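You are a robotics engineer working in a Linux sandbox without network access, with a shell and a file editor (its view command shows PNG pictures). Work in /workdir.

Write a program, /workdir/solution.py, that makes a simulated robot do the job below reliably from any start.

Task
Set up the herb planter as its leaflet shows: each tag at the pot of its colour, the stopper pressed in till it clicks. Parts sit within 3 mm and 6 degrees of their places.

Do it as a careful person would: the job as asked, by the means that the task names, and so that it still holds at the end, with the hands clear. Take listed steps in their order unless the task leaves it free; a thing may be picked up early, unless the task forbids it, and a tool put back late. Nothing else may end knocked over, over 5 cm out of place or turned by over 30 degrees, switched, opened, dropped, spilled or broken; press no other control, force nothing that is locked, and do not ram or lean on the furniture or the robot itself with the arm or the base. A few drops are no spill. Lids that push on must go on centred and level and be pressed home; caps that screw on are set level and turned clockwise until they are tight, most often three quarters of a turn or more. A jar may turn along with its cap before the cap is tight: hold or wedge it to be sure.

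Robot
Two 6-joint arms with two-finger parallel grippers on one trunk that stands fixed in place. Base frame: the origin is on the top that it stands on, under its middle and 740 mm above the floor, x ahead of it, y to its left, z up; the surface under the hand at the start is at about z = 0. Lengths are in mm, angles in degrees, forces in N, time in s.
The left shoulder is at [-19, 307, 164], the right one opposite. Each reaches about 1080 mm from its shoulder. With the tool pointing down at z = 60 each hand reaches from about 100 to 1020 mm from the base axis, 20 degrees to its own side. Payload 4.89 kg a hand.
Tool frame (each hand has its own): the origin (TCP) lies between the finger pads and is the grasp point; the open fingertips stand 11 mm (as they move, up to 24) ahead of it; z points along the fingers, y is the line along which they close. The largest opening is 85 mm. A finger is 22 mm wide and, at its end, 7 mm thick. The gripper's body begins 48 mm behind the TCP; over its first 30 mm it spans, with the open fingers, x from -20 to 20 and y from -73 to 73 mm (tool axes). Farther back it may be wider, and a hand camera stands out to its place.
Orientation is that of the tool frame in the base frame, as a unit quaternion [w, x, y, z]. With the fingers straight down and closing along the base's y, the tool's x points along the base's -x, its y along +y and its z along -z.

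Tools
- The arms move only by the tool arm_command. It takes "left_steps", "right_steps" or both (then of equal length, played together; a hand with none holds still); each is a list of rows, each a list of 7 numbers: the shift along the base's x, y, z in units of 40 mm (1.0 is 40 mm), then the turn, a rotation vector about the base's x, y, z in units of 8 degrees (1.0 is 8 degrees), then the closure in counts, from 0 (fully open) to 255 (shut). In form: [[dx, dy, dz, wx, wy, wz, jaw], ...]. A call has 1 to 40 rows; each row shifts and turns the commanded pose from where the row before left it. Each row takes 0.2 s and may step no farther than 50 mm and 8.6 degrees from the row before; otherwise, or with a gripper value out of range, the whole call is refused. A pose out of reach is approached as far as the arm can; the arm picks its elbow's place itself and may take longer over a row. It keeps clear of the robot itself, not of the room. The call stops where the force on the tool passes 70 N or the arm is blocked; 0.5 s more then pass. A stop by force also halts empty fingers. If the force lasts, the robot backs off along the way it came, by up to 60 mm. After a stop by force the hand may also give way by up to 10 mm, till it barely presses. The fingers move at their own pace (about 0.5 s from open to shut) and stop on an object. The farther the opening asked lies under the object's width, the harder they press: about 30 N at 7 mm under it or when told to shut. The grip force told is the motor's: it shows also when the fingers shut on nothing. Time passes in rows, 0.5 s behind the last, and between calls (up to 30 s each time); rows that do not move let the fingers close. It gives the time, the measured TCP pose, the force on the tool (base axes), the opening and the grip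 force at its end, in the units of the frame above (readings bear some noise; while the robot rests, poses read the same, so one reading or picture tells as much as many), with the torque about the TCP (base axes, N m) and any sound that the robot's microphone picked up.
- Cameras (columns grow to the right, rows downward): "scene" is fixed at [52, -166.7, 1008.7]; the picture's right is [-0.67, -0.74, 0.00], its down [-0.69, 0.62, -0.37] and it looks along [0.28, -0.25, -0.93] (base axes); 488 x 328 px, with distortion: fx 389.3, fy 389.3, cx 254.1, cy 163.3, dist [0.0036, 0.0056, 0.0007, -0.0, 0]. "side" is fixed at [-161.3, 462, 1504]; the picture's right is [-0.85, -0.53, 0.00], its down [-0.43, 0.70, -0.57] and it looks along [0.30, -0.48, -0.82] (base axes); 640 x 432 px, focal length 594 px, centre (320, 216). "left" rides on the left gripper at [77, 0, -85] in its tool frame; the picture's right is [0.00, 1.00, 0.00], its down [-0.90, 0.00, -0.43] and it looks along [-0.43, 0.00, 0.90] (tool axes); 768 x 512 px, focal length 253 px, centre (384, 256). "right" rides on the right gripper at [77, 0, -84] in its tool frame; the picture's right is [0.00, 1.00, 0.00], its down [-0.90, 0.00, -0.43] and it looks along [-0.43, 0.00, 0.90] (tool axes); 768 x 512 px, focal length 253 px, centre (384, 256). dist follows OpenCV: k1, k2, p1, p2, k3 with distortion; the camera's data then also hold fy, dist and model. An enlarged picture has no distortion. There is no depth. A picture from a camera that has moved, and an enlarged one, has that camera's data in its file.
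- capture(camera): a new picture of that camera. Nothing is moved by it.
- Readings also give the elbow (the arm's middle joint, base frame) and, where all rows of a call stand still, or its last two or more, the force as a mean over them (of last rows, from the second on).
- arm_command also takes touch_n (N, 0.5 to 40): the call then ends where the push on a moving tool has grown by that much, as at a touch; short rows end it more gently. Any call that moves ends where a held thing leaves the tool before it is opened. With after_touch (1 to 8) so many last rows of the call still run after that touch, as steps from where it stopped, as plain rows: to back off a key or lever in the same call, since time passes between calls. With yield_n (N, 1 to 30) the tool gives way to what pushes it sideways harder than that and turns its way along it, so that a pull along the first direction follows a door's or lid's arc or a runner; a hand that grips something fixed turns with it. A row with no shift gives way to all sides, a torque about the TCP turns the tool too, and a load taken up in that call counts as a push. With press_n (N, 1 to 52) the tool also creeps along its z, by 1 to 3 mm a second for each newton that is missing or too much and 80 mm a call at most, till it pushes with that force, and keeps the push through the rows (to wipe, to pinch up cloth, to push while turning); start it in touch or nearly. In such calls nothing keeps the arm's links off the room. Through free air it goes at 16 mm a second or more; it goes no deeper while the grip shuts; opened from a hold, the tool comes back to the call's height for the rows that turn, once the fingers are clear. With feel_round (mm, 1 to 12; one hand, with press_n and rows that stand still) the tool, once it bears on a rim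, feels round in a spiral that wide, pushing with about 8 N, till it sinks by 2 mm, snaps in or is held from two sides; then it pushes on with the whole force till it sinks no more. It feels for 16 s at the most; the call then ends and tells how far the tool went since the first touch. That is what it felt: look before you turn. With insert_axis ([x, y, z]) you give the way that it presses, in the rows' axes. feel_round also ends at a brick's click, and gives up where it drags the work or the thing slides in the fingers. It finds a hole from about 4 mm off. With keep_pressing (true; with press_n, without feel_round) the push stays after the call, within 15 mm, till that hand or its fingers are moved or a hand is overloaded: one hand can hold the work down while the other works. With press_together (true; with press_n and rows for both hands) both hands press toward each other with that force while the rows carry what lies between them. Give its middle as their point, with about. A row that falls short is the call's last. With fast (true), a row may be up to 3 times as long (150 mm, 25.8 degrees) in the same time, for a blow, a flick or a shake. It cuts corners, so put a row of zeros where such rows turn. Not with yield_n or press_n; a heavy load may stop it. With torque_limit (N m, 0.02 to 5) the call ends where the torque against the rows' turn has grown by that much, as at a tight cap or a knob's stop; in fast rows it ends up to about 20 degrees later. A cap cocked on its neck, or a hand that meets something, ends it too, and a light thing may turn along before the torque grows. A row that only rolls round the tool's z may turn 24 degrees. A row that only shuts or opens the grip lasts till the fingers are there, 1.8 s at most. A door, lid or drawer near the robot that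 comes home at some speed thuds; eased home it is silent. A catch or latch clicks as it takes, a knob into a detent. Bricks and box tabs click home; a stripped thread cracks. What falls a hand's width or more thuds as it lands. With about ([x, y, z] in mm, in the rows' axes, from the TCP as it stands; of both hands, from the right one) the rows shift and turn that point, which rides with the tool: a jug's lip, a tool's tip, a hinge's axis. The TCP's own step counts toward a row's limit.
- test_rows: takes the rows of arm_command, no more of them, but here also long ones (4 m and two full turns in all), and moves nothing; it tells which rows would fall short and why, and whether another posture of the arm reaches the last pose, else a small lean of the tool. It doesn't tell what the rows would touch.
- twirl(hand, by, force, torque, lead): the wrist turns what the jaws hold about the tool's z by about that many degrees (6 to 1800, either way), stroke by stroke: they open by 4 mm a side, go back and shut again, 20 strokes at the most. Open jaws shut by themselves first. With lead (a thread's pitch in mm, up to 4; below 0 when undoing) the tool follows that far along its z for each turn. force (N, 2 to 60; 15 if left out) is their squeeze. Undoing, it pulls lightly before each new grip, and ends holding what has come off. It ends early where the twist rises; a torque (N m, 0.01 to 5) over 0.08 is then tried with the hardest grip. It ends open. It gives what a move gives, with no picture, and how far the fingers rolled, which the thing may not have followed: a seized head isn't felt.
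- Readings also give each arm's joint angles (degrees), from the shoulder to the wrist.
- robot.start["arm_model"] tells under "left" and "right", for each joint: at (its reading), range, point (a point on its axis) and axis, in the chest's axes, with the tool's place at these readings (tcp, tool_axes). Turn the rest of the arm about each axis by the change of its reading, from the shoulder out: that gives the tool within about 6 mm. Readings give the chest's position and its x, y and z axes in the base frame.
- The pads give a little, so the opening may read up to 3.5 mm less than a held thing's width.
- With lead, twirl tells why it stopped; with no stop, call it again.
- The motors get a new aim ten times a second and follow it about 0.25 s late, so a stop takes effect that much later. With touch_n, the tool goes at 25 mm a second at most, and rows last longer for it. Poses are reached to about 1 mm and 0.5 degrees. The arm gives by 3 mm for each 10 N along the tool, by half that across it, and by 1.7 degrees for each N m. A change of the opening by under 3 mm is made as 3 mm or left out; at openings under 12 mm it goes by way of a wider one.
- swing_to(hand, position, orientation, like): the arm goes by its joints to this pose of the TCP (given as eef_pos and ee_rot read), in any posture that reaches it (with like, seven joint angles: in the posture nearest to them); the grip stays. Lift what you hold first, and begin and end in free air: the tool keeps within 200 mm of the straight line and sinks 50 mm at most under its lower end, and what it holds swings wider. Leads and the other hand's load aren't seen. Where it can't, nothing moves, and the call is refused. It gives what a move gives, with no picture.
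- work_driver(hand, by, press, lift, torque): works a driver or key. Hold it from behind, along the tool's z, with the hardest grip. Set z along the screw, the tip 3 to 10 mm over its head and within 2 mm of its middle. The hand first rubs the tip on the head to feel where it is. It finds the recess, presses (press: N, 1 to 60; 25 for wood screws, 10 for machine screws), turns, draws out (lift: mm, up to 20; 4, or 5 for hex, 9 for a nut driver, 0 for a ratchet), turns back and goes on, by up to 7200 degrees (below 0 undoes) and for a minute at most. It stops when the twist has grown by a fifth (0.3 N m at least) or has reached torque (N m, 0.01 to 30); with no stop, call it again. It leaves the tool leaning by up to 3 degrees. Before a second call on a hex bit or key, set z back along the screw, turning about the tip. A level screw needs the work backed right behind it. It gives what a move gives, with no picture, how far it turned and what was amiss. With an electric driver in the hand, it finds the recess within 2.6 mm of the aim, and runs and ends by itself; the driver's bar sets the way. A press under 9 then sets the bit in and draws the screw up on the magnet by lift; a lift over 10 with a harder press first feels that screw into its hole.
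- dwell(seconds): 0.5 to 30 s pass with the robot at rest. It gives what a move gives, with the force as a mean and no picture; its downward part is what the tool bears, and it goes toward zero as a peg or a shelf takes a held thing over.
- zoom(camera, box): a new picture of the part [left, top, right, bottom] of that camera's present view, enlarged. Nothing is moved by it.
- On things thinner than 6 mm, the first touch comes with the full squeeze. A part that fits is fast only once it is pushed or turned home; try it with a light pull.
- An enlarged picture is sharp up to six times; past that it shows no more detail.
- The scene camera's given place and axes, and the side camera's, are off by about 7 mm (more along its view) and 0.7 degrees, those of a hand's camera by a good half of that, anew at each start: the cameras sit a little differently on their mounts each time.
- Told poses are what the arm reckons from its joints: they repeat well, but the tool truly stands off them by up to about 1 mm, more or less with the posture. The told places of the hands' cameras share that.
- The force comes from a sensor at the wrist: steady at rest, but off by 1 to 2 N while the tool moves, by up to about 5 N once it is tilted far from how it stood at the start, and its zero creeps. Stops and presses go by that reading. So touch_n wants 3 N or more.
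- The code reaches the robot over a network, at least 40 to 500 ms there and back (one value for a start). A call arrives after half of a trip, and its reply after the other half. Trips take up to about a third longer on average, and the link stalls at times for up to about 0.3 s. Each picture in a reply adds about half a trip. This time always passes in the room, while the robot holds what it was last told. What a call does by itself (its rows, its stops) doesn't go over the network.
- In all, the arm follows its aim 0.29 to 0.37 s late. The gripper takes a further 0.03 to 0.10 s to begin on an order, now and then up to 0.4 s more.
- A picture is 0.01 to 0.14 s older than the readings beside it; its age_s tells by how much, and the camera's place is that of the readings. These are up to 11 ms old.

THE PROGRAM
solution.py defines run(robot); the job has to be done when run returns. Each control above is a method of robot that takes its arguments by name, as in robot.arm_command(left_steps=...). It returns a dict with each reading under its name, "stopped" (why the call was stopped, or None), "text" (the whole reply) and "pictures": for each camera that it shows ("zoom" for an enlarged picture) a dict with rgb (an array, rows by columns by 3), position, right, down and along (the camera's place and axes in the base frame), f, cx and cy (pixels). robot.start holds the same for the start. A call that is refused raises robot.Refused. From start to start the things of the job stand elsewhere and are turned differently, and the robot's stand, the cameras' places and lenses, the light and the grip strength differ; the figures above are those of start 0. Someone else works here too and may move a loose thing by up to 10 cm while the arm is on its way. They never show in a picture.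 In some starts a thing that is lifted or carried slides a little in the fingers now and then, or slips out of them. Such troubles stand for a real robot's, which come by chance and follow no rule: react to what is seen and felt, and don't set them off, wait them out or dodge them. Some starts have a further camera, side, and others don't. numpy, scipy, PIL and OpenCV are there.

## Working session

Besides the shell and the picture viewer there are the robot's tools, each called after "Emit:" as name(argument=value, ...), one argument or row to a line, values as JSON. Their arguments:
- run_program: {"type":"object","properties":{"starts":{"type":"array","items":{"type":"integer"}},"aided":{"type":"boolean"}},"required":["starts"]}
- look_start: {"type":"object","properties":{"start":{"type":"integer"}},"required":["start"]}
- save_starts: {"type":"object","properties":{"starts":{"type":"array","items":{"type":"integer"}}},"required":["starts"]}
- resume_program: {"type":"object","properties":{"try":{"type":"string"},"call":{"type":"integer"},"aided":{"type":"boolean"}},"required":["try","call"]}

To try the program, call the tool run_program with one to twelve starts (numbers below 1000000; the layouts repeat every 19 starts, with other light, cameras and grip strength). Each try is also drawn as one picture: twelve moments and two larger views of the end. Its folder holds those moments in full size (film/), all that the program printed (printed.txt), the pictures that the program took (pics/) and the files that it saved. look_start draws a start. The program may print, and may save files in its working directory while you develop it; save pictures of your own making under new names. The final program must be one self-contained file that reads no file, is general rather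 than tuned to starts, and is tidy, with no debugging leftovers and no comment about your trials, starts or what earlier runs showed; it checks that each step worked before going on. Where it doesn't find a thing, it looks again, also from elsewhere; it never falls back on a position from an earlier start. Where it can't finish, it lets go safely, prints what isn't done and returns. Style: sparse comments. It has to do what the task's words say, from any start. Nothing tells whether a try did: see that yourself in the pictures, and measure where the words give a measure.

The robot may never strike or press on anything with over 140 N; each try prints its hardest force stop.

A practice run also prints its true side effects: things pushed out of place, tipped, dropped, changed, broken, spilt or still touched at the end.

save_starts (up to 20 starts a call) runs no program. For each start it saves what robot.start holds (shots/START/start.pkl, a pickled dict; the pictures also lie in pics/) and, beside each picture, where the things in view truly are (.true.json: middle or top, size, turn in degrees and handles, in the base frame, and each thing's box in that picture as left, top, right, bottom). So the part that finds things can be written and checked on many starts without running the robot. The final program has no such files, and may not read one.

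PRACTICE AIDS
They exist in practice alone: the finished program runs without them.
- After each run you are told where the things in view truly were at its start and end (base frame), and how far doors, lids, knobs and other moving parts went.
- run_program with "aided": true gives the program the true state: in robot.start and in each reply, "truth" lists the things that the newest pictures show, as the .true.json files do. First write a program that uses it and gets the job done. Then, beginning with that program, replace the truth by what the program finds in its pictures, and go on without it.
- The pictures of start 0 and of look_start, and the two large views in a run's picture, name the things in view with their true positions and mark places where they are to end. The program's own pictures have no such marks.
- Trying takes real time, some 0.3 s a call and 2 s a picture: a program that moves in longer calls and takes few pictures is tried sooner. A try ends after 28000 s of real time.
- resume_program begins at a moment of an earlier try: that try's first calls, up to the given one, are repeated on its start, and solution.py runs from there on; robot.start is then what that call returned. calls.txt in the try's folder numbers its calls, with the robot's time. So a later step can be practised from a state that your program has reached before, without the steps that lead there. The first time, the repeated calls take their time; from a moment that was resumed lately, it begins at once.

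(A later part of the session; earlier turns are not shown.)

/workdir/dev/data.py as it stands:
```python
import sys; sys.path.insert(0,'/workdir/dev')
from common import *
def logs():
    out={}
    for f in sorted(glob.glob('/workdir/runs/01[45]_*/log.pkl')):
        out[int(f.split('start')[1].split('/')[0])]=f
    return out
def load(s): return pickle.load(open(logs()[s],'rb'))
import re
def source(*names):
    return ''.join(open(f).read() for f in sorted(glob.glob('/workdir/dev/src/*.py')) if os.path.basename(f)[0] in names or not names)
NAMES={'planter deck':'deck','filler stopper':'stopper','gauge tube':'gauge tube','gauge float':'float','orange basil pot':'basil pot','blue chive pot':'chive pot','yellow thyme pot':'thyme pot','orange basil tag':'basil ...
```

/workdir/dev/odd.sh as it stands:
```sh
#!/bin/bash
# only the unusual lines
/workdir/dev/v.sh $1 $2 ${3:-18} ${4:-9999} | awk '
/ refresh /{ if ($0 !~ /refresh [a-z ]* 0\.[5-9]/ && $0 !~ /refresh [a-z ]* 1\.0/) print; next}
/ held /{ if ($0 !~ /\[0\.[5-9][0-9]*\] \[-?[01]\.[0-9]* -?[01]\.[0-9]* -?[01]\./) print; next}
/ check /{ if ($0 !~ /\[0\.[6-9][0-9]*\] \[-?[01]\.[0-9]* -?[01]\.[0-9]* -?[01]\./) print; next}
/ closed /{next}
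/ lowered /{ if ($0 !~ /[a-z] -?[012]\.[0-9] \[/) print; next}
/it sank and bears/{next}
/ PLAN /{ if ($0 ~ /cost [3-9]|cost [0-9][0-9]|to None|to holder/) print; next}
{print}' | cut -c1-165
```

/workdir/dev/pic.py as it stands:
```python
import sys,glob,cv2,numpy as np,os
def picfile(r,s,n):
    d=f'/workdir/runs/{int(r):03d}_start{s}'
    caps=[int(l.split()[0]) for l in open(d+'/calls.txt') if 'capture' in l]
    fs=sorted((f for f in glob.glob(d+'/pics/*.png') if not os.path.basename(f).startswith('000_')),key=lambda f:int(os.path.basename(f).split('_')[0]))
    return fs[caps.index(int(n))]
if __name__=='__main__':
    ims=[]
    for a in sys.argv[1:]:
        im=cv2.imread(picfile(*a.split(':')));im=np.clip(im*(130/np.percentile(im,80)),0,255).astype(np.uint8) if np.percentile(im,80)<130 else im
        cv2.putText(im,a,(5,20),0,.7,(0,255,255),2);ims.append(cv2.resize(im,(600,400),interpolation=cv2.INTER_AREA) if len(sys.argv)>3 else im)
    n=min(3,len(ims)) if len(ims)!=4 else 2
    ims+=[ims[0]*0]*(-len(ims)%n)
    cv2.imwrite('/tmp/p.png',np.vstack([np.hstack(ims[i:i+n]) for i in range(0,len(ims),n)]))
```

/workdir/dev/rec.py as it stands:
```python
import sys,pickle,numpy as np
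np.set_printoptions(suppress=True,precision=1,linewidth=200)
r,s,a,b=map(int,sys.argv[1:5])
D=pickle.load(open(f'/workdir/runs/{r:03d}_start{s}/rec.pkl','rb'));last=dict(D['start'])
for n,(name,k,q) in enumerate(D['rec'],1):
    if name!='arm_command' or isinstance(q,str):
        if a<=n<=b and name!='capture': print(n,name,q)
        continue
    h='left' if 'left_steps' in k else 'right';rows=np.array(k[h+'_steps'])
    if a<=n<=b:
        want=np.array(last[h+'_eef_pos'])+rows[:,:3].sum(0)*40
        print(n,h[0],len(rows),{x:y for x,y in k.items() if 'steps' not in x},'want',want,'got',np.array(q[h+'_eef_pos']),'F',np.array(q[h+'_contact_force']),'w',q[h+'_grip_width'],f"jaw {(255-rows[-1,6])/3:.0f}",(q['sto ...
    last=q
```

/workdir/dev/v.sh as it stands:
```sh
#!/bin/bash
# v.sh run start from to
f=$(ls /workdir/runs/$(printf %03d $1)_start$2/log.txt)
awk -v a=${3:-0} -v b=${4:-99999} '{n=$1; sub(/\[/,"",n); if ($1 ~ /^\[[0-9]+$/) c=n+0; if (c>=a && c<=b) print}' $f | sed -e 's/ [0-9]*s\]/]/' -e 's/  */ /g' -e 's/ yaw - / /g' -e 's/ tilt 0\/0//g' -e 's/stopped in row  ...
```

View /tmp/p.png

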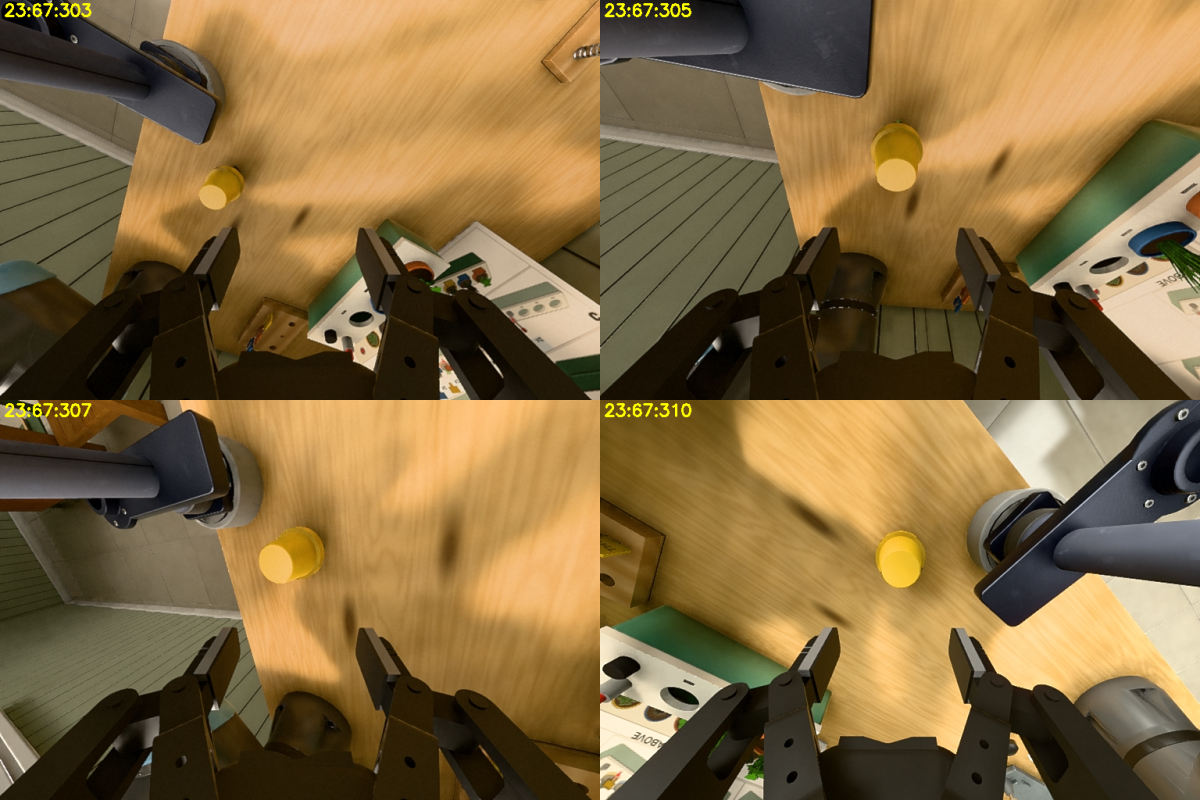

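```bash
cd /workdir && dev/odd.sh 23 62 | cut -c1-200 | head -60; echo ======; dev/odd.sh 23 63 | cut -c1-200 | head -70
```

```text
[27] >> the held thing left the tool []
[27] Fitting the deck: what the hand held has slipped out
[31] identify deck 0.67 [150.4 -161.2 8.5] | err [-0.6 0.8 -0.5] yaw 0.4
[37] identify deck 0.74 [150.3 -161.1 8.4] | err [-0.7 0.9 -0.6] yaw 0.4
[37] check deck [0.93] [2.8 -281.8 -61.2 -0. -0. -70.5] | err [-0.8 0.9 -0.7] yaw 0.4 | err [-1. 1.3 0.5] yaw -0.1
[54] felt deck -2.5
[58] check deck [0.84] [0.3 -5. -0.6 0. 0.1 -0.4] | err [0.4 -0.2 -1.1] yaw -0.3 | err [4.4 1.2 0.5] yaw 0.1
[64] identify deck 0.55 [427.1 -158.8 72.2] | err [0.1 0.2 2.2] yaw -0.3
[71] identify stopper 0.73 [343.1 -529.7 12. ] | err [0.1 2.3 -0. ]
[71] check stopper [0.84] [265.4 -62. -69. 0. 0. 90.3] | err [0.1 2.2 -0. ] | err [-0.1 0.3 -0.5] yaw -0.3
[71] PLAN stopper left cost 3.7 lean 30 w24 hand [0. 3.5 36.6] to deck [406.4 -264.6 69. ]
[78] calibrated deck left [-2. -0.9 -4.9 0.2 -0.1 -0.2]
[88] DROP stopper 3
[88] >> the held thing left the tool []
[88] Fitting the stopper: what the hand held has slipped out
[92] identify stopper 0.43 [403.6 -543.8 12. ] | err [0.6 4.2 -0. ] tilt 0/90
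[98] identify stopper 0.40 [405.5 -543.5 12. ] | err [2.5 4.5 -0. ] tilt 0/90
[98] check stopper [0.58] [292. -7.8 -56.9 48.1 -95.1 -95.1] | err [1. 1. 0.2] tilt 90/90 | err [-0. 0.2 -0.5] yaw -0.3
[98] check stopper [0.58] [292.1 -7.8 -57. 48.1 -95. -95. ] | err [1. 1. 0.1] tilt 90/90 | err [-0. 0.2 -0.5] yaw -0.3
[98] PLAN stopper right cost 7.5 lean 40 w24 hand [0. 17.3 30.9] to None [240. -179.5 0. ]
[107] rival basil tag 0.08 [309.8 -428.1 44.8] | err [-12.2 -8.1 17.8] yaw 51.4
[111] held stopper [0.47] [-0. -0.1 -3. 0.1 -0. 0. ] | err [0.4 0.2 -0.1] 
[124] identify stopper 0.60 [238.5 -178.6 11.9] | err [-1.5 1.4 -0.1]
[124] check stopper [0.89] [-85.1 -168.4 -69. -0.3 0.1 -50. ] | err [-1.5 1.4 -0.1] | err [-0. 0.2 -0.5] yaw -0.3
[141] >> None ['heard: snap']
[142] pushed stopper -5.0 True [-2.7 3.6 35.1]
[174] DROP float 3
[174] >> the held thing left the tool ['heard: thud']
[174] Fitting the float: what the hand held has slipped out
[178] identify float 0.48 [381.4 -390.9 28.7] | err [-1.6 0.1 1.7] tilt 87/90
[184] identify float 0.44 [382.2 -390. 28.6] | err [-0.8 1. 1.6] tilt 87/90
[184] check float [0.69] [160.4 -60.5 -17.4 70.3 -61.7 -64.8] | err [-0.8 1.1 1.6] tilt 87/90 | err [-0.7 0.6 0.1] yaw -0.2
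[184] PLAN float left cost 7.0 lean -80 w14 hand [0. -22.2 61.8] to None [240. -199.5 3.9]
[192] Fitting the float: the fingers did not close on the float
[196] identify float 0.36 [392. -386.2 28.7] | err [0. 2.8 1.7] tilt 87/90
[202] identify float 0.29 [392.1 -387.9 28.6] | err [0.1 1.1 1.6] tilt 87/90
[202] check float [0.52] [157.8 -43.8 -17.4 73.7 -55.4 -58.1] | err [1.6 0.5 1.6] tilt 87/90 | err [-0.7 0.6 0.1] yaw -0.2
[202] check float [0.7] [157.5 -42.8 -18.8 77.6 -55.1 -54.8] | err [0.8 0.3 -1.8] tilt 90/90 | err [-0.7 0.6 0.1] yaw -0.2
[202] Fitting the float: no hand gets at the float
[208] identify float 0.37 [393. -388.7 28.6] | err [1. 0.3 1.6] tilt 87/90
[208] check float [0.71] [157.6 -43. -18.8 77.5 -55.2 -54.8] | err [0.7 0.2 -1.8] tilt 90/90 | err [-0.7 0.6 0.1] yaw -0.2
[208] Fitting the float: no hand gets at the float
[214] identify float 0.37 [391.5 -387.1 28.6] | err [-0.5 1.9 1.6] tilt 87/90
[214] check float [0.68] [157.9 -43.3 -18.9 77.4 -55.5 -55.1] | err [0.6 -0. -1.9] tilt 90/90 | err [-0.7 0.6 0.1] yaw -0.2
[214] Fitting the float: no hand gets at the float
[220] identify float 0.30 [393.4 -388.2 28.6] | err [1.4 0.8 1.6] tilt 87/90
[220] check float [0.82] [157.4 -42.7 -18.9 77.6 -55. -54.7] | err [0.8 0.3 -1.9] tilt 90/90 | err [-0.7 0.6 0.1] yaw -0.2
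[220] Fitting the float: no hand gets at the float
[226] identify float 0.37 [392.3 -387.1 28.6] | err [0.3 1.9 1.6] tilt 87/90
[226] check float [0.72] [157.6 -43. -18.9 77.5 -55.2 -54.9] | err [0.7 0.2 -1.9] tilt 90/90 | err [-0.7 0.6 0.1] yaw -0.2
[226] Fitting the float: no hand gets at the float
[232] identify float 0.37 [391.5 -387.6 28.6] | err [-0.5 1.4 1.6] tilt 87/90
[232] check float [0.78] [158. -43.1 -19. 77.5 -55.2 -54.9] | err [0.6 -0.2 -2. ] tilt 90/90 | err [-0.7 0.6 0.1] yaw -0.2
[232] Fitting the float: no hand gets at the float
[238] identify float 0.34 [394. -388.1 28.6] | err [2. 0.9 1.6] tilt 87/90
[238] check float [0.85] [157.4 -42.6 -19. 77.6 -54.9 -54.6] | err [0.8 0.4 -2. ] tilt 90/90 | err [-0.7 0.6 0.1] yaw -0.2
[238] Fitting the float: no hand gets at the float
[244] identify float 0.36 [392.6 -388.1 28.6] | err [0.6 0.9 1.6] tilt 87/90
[244] check float [0.73] [157.6 -43.1 -19. 77.5 -55.3 -54.9] | err [0.7 0.3 -2. ] tilt 90/90 | err [-0.7 0.6 0.1] yaw -0.2
[244] Fitting the float: no hand gets at the float
======
[32] lowered deck 3.6 [-0.3 -1. -1. ]
[33] >> it sank and bears again, or is held from two sides []
[33] felt deck -0.4
[42] identify stopper 0.80 [399.9 -538.7 12. ] | err [0.9 2.3 -0. ]
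[42] check stopper [0.87] [273.2 -12.3 -69. 0. 0. 90. ] | err [0.9 2.3 -0.1] | err [0.3 1.5 -0.6] yaw -0.0
[52] DROP stopper 1
[52] >> the held thing left the tool []
[52] Fitting the stopper: what the hand held has slipped out
[56] identify stopper 0.40 [410.8 -555.8 12. ] | err [0.8 3.2 0. ] tilt 0/90
[62] identify stopper 0.44 [415.1 -554.4 12. ] | err [5.1 4.6 -0. ] tilt 0/90
[62] check stopper [0.84] [280.8 -7.2 -56.8 51.6 91.6 91.6] | err [1.2 2.4 0.2] tilt 90/90 | err [0.3 1.5 -0.6] yaw -0.0
[62] Fitting the stopper: no hand gets at the stopper
[68] identify stopper 0.41 [414.9 -554.5 12. ] | err [4.9 4.5 0. ] tilt 0/90
[68] check stopper [0.86] [281. -7.5 -56.8 51.3 91.9 91.9] | err [1. 2.3 0.2] tilt 90/90 | err [0.3 1.5 -0.6] yaw -0.0
[68] PLAN stopper left cost 38.7 lean 130 w24 hand [0. 18.6 7.4] to None [220. -217.9 12.2]
[75] calibrated deck left [4.7 -1. -3.7 0.2 0.4 -0. ]
[82] rival stopper 0.34 [409.4 -557.1 12.3] | err [-0.6 1.9 0.3] tilt 90/90 0.78 0.71
[87] held stopper [0.43] [0.7 3.6 1.1 7.4 0. 0. ] | err [-1.3 -1. 2.2] tilt 97/90 
[100] identify stopper 0.39 [220.3 -199.5 12. ] | err [0.3 3.5 -0. ] tilt 0/90
[100] check stopper [0.51] [-68. -178.6 -56.8 89.8 6.4 6.4] | err [1.7 3.8 0.2] tilt 90/90 | err [0.3 1.5 -0.6] yaw -0.0
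[100] check stopper [0.53] [-68. -178.6 -56.8 89.8 6.4 6.4] | err [1.8 3.9 0.2] tilt 90/90 | err [0.3 1.5 -0.6] yaw -0.0
[100] PLAN stopper left cost 3.5 lean -60 w24 hand [0. -17.5 32.4] to deck [412.2 -265.5 69. ]
[105] refresh stopper 0.44 [219.7 -198.5 12.2] | err [-0.3 4.5 0.2] tilt 90/90
[105] rival stopper 0.36 [212.1 -200.2 12. ] | err [-7.9 2.8 0. ] tilt 0/90 0.78 0.96
[108] refresh stopper 0.34 [218.4 -198.2 12.2] | err [-1.6 4.8 0.2] tilt 90/90
[108] rival stopper 0.42 [209.7 -200.4 12. ] | err [-10.3 2.6 0. ] tilt 0/90 0.86 0.97
[108] blocked stopper -0.5
[109] Fitting the stopper: the fingers did not get around the stopper
[118] identify stopper 0.38 [219.7 -199.2 12. ] | err [-0.3 3.8 -0. ] tilt 0/90
[118] check stopper [0.57] [-52.6 -194.5 -56.7 67.9 -71.4 -71.4] | err [-1.7 2.1 0.2] tilt 90/90 | err [0.3 1.5 -0.6] yaw -0.0
[118] check stopper [0.64] [-52.6 -194.5 -56.7 67.9 -71.4 -71.4] | err [-1.7 2.2 0.3] tilt 90/90 | err [0.3 1.5 -0.6] yaw -0.0
[135] >> None ['heard: snap']
[136] pushed stopper -1.1 True [-4.1 -1.3 30.8]
[183] refresh basil pot 0.25 [353.5 189. 45.9] | err [27.5 57. -0.1]
[183] rival basil pot 0.00 [353.7 187.7 45.9] | err [27.7 55.7 -0.1] 0.0 0.34
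[186] refresh basil pot 0.26 [353.5 188.8 45.9] | err [27.5 56.8 -0.1]
[186] rival basil pot 0.04 [306.3 147.5 27.9] | err [-19.7 15.5 -18.1] tilt 78/0 0.01 0.7
[186] blocked basil pot 0.3
[187] Fitting the basil pot: the fingers did not get around the basil pot
[189] identify basil pot 0.00 None 
[191] identify basil pot 0.52 [324.9 134. 45.9] | err [-1.1 2. -0.1]
[197] identify basil pot 0.61 [325.2 133.7 45.9] | err [-0.8 1.7 -0.1]
[197] check basil pot [0.87] [-195.6 -115.9 -34.5 -0.1 -0.1 90.2] | err [-0.8 1.7 -0.1] | err [-1. -1.4 -0.7] yaw -0.2
[208] >> the held thing left the tool ['heard: thud']
[208] Fitting the basil pot: what the hand held has slipped out
[212] identify basil pot 0.26 [349.3 89.8 27.9] | err [-14.7 33.8 -0.1] tilt 78/77
[218] identify basil pot 0.49 [362.2 54.6 28. ] | err [-1.8 -1.4 -0. ] tilt 78/77
[218] check basil pot [0.67] [-156.6 -99.7 -15.8 46.9 78.1 96.5] | err [-1.8 -1.4 -0. ] tilt 78/77 | err [-1. -1.4 -0.7] yaw -0.2
[218] PLAN basil pot right cost 5.0 lean -60 w56 hand [0. -13.4 64.7] to deck [440.4 -62.4 33.9]
[300] narrowing basil tag 4.8
[306] DROP basil tag 4
[306] >> the held thing left the tool ['heard: thud']
[306] Fitting the basil tag: what the hand held has slipped out
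[310] identify basil tag 0.22 [260.4 -362.3 22. ] | err [16.4 2.7 19. ] yaw 64.5 tilt 0/90
[316] identify basil tag 0.43 [243.3 -366.1 2.3] | err [-0.7 -1.1 -0.7] yaw -0.7 tilt 90/90
[316] check basil tag [0.8] [326. -141.4 -56.4 83.1 -41.1 -40.9] | err [-0.8 -1.1 -0.7] yaw -0.7 tilt 90/90 | err [-0.3 1.6 -1.3] yaw -0.2
[316] Fitting the basil tag: no hand gets at the basil tag
[322] identify basil tag 0.31 [242.1 -365.2 2.3] | err [-1.9 -0.2 -0.7] yaw -1.5 tilt 90/90
[322] check basil tag [0.56] [325.4 -142.9 -56.4 83. -41.2 -41.1] | err [-2.2 -0.4 -0.7] yaw -1.0 tilt 90/90 | err [-0.3 1.6 -1.3] yaw -0.2
[322] check basil tag [0.62] [325.4 -142.9 -56.6 83. -41.2 -41. ] | err [-2.3 -0.5 -0.8] yaw -0.9 tilt 90/90 | err [-0.3 1.6 -1.3] yaw -0.2
[322] Fitting the basil tag: no hand gets at the basil tag
[328] identify basil tag 0.38 [244.5 -365.1 2.4] | err [0.5 -0.1 -0.6] yaw -0.3 tilt 90/90
[328] check basil tag [0.65] [325. -140. -56.4 83.2 -40.8 -40.6] | err [0.5 -0.2 -0.6] yaw -0.4 tilt 90/90 | err [-0.3 1.6 -1.3] yaw -0.2
[328] Fitting the basil tag: no hand gets at the basil tag
[334] identify basil tag 0.38 [243.9 -364.7 2.4] | err [-0.1 0.3 -0.6] yaw -0.0 tilt 90/90
[334] check basil tag [0.64] [324.4 -140.5 -56.3 83.2 -40.6 -40.4] | err [-0.1 0.3 -0.6] yaw -0.1 tilt 90/90 | err [-0.3 1.6 -1.3] yaw -0.2
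[334] check basil tag [0.68] [324.4 -140.5 -56.3 83.3 -40.6 -40.4] | err [-0.1 0.3 -0.5] yaw -0.1 tilt 90/90 | err [-0.3 1.6 -1.3] yaw -0.2
[334] Fitting the basil tag: no hand gets at the basil tag
[340] identify basil tag 0.31 [243.1 -364.4 2.4] | err [-0.9 0.6 -0.6] yaw -1.0 tilt 90/90
[340] check basil tag [0.55] [323.3 -141. -56.4 83.5 -39.8 -39.7] | err [-0.9 1.2 -0.7] yaw 0.9 tilt 90/90 | err [-0.3 1.6 -1.3] yaw -0.2
```

```bash
cd /workdir && cat dev/cases.py dev/tplan.py dev/tdiag.py; nproc; free -g
```

```text
import sys,pickle,glob,os; sys.path.insert(0,'/workdir/dev')
from common import *; from pic import picfile
def load():
    src=''.join(open(f).read() for f in sorted(glob.glob('/workdir/dev/src/*.py')))
    G={'__name__':'sol'};exec(compile(src,'sol','exec'),G);return G
def cases(G,kind,want=lambda s:True,runs='*'):
    for f in sorted(glob.glob(f'/workdir/runs/{runs}_start*/snaps.pkl')):
        d=os.path.dirname(f);run,start=os.path.basename(d).split('_start')
        class R: pass
        R.start=pickle.load(open(d+'/rec.pkl','rb'))['start']
        job=G['Job'](R);base=list(job.things)
        for s in pickle.load(open(f,'rb')):
            s['id']=f"{int(run)}:{start}:{s['views'][0]['n']}"
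            if s['kind']!=kind or not want(s): continue
            job.things=base; by={t.name:t for t in base}
            for n,p,fit in s['things']:
                if n in by: by[n].pose,by[n].fitted=(None if p is None else p.copy()),fit
            for m,a in zip(job.arms,s['arms']):
                m.tool,m.width,m.hold,m.held,m.grip,m.gain,m.joints=a['tool'],a['width'],a['hold'],by.get(a['held']),a['grip'] and G['Grip'](*a['grip']),a['gain'],a['joints'];m.mount.pose=a['mount']
            views=[]
            for v in s['views']:
                T=v['told'];pic=dict(rgb=cv2.imread(picfile(run,start,v['n']))[...,::-1].copy(),position=T[:3,3],right=T[:3,0],down=T[:3,1],along=T[:3,2],f=v['focal'],cx=v['centre'][0]+.5,cy=v['centre'][1]+.5)
                views.append(G['View'](pic,job.arms[v['arm']=='left'],v['balls']))
            job.doubted=set();job.last_seen={}
            t=s['truth'].get(s['part']);s['true']=t[0] if t else None
            yield s,job,by[s['part']],views
def crop(job,view,part,label='',size=380,k0=1.5):
    c=view.project(part.centre);h=int(np.clip(part.radius*view.focal/np.linalg.norm(part.centre-view.eye)*k0,50,380));k=size/2/h
    im=cv2.warpAffine(np.clip(view.image*1.3,0,255).astype(np.uint8),np.array([[k,0,-(c[0]-h)*k],[0,k,-(c[1]-h)*k]]),(size,size),flags=cv2.INTER_CUBIC)
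    P,N,o,w=view.edges(part,job.others(part),2)
    for p,oo,ww in zip(view.project(P),o,w):
        cv2.circle(im,tuple(np.int32((p-c+h)*k*16).tolist()),12,(0,255,255) if abs(oo)<.8 and ww[0]>.15*ww[1] else (255,0,255),-1,cv2.LINE_AA,4)
    cv2.putText(im,label,(3,12),0,.42,(255,255,0),1);return im
exec(open('/workdir/dev/plib.py').read())
from multiprocessing import Pool
from mock import Mock
np.set_printoptions(suppress=True,precision=1,linewidth=170)
def one(s):
    M=Mock(s,globals());J=Job(M);T={NAMES[t['name']]:t for t in M.T if t['name'] in NAMES}
    T.update({k:v for k,v in load(s+19 if s else 38)['log'][-1]['truth'].items() if k not in T})
    for t in J.things:
        t.pose=tpose(T[t.name],t)
    tx,ty,_=J.tank.centre
    J.things+=[Thing('wall',[block(3000,400,0,2000)],pose=shift(0,ty-638)),Thing('back',[block(400,3000,0,2000)],pose=shift(tx+505)),Thing('sill',[block(2000,134,245,287)],pose=shift(tx+305-1433,ty-438))]
    J.arms[0].calibrated=True;out=[]
    for p in J.parts:
        t0=time.time()
        try:
            P=J.choose(p)
            if P.goal.base not in (J.deck,J.tank): out.append('STAGE '+str(P.goal.base and P.goal.base.name))
            h=turn(Z,-P.grip.spin)@P.hand;lean=np.degrees(np.arctan2(-h[1,2],-h[2,2]))
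            out.append(f"{P.arm.name[0]}{[np.allclose(P.park,k) for k in J.parks(J.other(P.arm))].index(True)} {P.cost:.1f} {lean:.0f}{'F'*(P.grip.spin==90)}v{np.degrees(np.arccos(unit((P.hand@CAMERA)[:3,3]-P.grip.patch.mean(0))[2])):.0f}"+(f' t{time.time()-t0:.0f}' if time.time()-t0>5 else ''))
        except Trouble as e: out.append('FAIL')
        p.pose=J.seat(p);p.fitted=True
        if 'P' in dir() and P.arm: P.arm.calibrated=True
    print(s,'|'.join(out),flush=True)
Pool(2).map(one,[int(a) for a in sys.argv[1:]] or range(19),1)
exec(open('/workdir/dev/plib.py').read())
from mock import Mock
np.set_printoptions(suppress=True,precision=1,linewidth=170)
s,k=map(int,sys.argv[1:3])
M=Mock(s,globals());J=Job(M);T={NAMES[t['name']]:t for t in M.T if t['name'] in NAMES}
T.update({k:v for k,v in load(s+19 if s else 38)['log'][-1]['truth'].items() if k not in T})
for t in J.things: t.pose=tpose(T[t.name],t)
tx,ty,_=J.tank.centre
J.things+=[Thing('wall',[block(3000,400,0,2000)],pose=shift(0,ty-638)),Thing('back',[block(400,3000,0,2000)],pose=shift(tx+505)),Thing('sill',[block(2000,134,245,287)],pose=shift(tx+305-1433,ty-438))]
for a in J.arms: a.calibrated=True
for p in J.parts[:k]: p.pose=J.seat(p);p.fitted=True
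p=J.parts[k];print(p.name,p.centre,J.tank.centre)
names=[t.name for t in J.standing() if t is not p]+['fixed','own','low']
seat=J.seat(p);res=[]
for cost,grip,hand,(picks,places) in hands(p,[(p.pose,floor_under(p,p.pose)),(seat,78)]):
    ld=np.vstack([hand_balls(grip.width + 2 * grip.play), hand_balls(grip.width)[:15:5]])
    h=turn(Z,-grip.spin)@hand
    for arm in J.arms:
        out=[];worst=9
        for base,spins in ((p.pose,picks),(seat,places)):
            tools=np.array([base@k@hand for k in spins])
            lift=max(above(p,base@spins[0],tools[0],ld),p.sink+25)
            r=np.min([J.room(arm,arm.inverse(shift(z=z)@tools),ld,[p],J.parks(J.other(arm))[0]) for z in (0,lift/3,lift)],0)
            r=r[r.min(1).argmax()];worst=min(worst,r.min())
            out.append([(n,round(float(x),1)) for n,x in zip(names,r) if x<1][:4] if r.max()>-9 else 'unreach')
        res.append((worst,f"{arm.name[0]} {cost:.1f} w{grip.width} lean {np.degrees(np.arctan2(-h[1,2],-h[2,2])):.0f} {hand[:3,3]} {out}"))
for w,t in sorted(res,reverse=True)[:int(sys.argv[3]) if len(sys.argv)>3 else 14]: print(round(w,1),t)
2
               total        used        free      shared  buff/cache   available
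Mem:               3           0           3           0           0           3
Swap:              0           0           0
```

```bash
cd /workdir && python dev/rec.py 23 62 185 193 | cut -c1-200; dev/v.sh 23 62 184 194; grep capture runs/023_start62/calls.txt | awk '{print $1}' | tr '\n' ' ' | tail -c 200; cat dev/plib.py | head -30; python dev/pic.py 23:62:182 23:62:188 23:62:191 23:62:200
```

```text
185 l 3 {} want [ 383.3 -389.4  144.7] got [ 383.3 -389.4  144.8] F [-0.6  0.5  0.2] w 26.1 jaw 26  
186 l 12 {} want [ 379.1 -365.5  150.1] got [ 378.5 -365.3  150.2] F [ 0.4  0.6 -0.3] w 26.1 jaw 26  
187 l 9 {'touch_n': 9} want [ 379.1 -365.5   80.1] got [ 379.6 -365.4   80. ] F [0.1 0.7 0.4] w 26.1 jaw 26  
189 l 3 {} want [ 379.8 -363.6   70.1] got [ 379.8 -363.9   69.8] F [0.  1.  0.6] w 26.1 jaw 26  
190 l 6 {'touch_n': 6} want [ 379.8 -363.9   52.2] got [ 379.8 -363.6   52.4] F [-0.2  0.5  0.2] w 26.1 jaw 26  
192 l 3 {} want [ 379.8 -363.6   52.4] got [ 380.5 -363.9   56.5] F [0.4 2.4 7. ] w 0.0 jaw 0  
193 l 3 {} want [ 380.5 -363.9   56.5] got [ 380.5 -364.    56.6] F [0.3 0.7 0.2] w 26.1 jaw 26  
[184] identify float 0.44 [382.2 -390. 28.6] | err [-0.8 1. 1.6] tilt 87/90
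[184] check float [0.69] [160.4 -60.5 -17.4 70.3 -61.7 -64.8] | err [-0.8 1.1 1.6] tilt 87/90 | err [-0.7 0.6 0.1] yaw -0.2
[184] PLAN float left cost 7.0 lean -80 w14 hand [0. -22.2 61.8] to None [240. -199.5 3.9]
[188] refresh float 0.78 [382.7 -388.1 28.6] | err [-0.3 2.9 1.6] tilt 87/90
[191] refresh float 0.89 [382.6 -388. 28.6] | err [-0.4 3. 1.6] tilt 87/90
[192] closed float 0.0
[192] Fitting the float: the fingers did not close on the float
124 129 132 136 138 146 150 153 157 159 164 168 171 178 180 182 184 188 191 196 198 200 202 204 206 208 210 212 214 216 218 220 222 224 226 228 230 232 234 236 238 240 242 244 246 248 250 252 254 256 import sys,time; sys.path.insert(0,'/workdir/dev')
import common
from common import save,grid,pk,pickle,glob,os
from data import logs,load,source,NAMES
exec(compile(source(),'src','exec'))
def tpose(t,th): return shift(*t['centre'])@turn(Z,t['yaw'])@turn(X,t['tilt'])@shift(*-th.middle)
def mkviews(L,idx=None):
    arms={n:Arm(n,L['start']) for n in('right','left')};V=[]
    for i,e in enumerate(L['log']):
        if idx is not None and i not in idx: continue
        for n,a in arms.items(): a.joints,a.width,a.tool=e['state'][n]
        V.append(View(e['pic'],arms[e['arm']],np.vstack([MAST]+[a.balls() for a in arms.values()])))
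    return arms,V
def kit(): return {t.name:t for t in make_parts()+[make_tank(),make_holder(),make_leaflet()]}
def overlay(v,things,show=None,k=2,box=None,reach=3):
    im=np.clip(v.image,0,255).astype(np.uint8)
    if box is None: box=(0,0,*v.size)
    x0,y0,x1,y1=[int(b) for b in box]
    im=cv2.warpAffine(im,np.array([[k,0,-x0*k+(k-1)/2],[0,k,-y0*k+(k-1)/2]],float),((x1-x0)*k,(y1-y0)*k),flags=cv2.INTER_CUBIC)
    for t in show or things:
        if t.colour is None or t.pose is None: continue
        P,N,o,w=v.edges(t,[u for u in things if u is not t and u.pose is not None],reach)
        if not len(P): continue
        for p,n,oo,ww in zip(v.project(P),N,o,w):
            q=(p-(x0,y0))*k+(k-1)/2
            cv2.circle(im,tuple(np.int32(q*16).tolist()),12,(0,255,255) if abs(oo)<.8 and ww[0]>.15*ww[1] else (255,0,255),-1,cv2.LINE_AA,4)
    return im
def around(v,t,h): c=v.project(t.centre); return (c[0]-h,c[1]-h,int(c[0]-h)+2*h,int(c[1]-h)+2*h)
```

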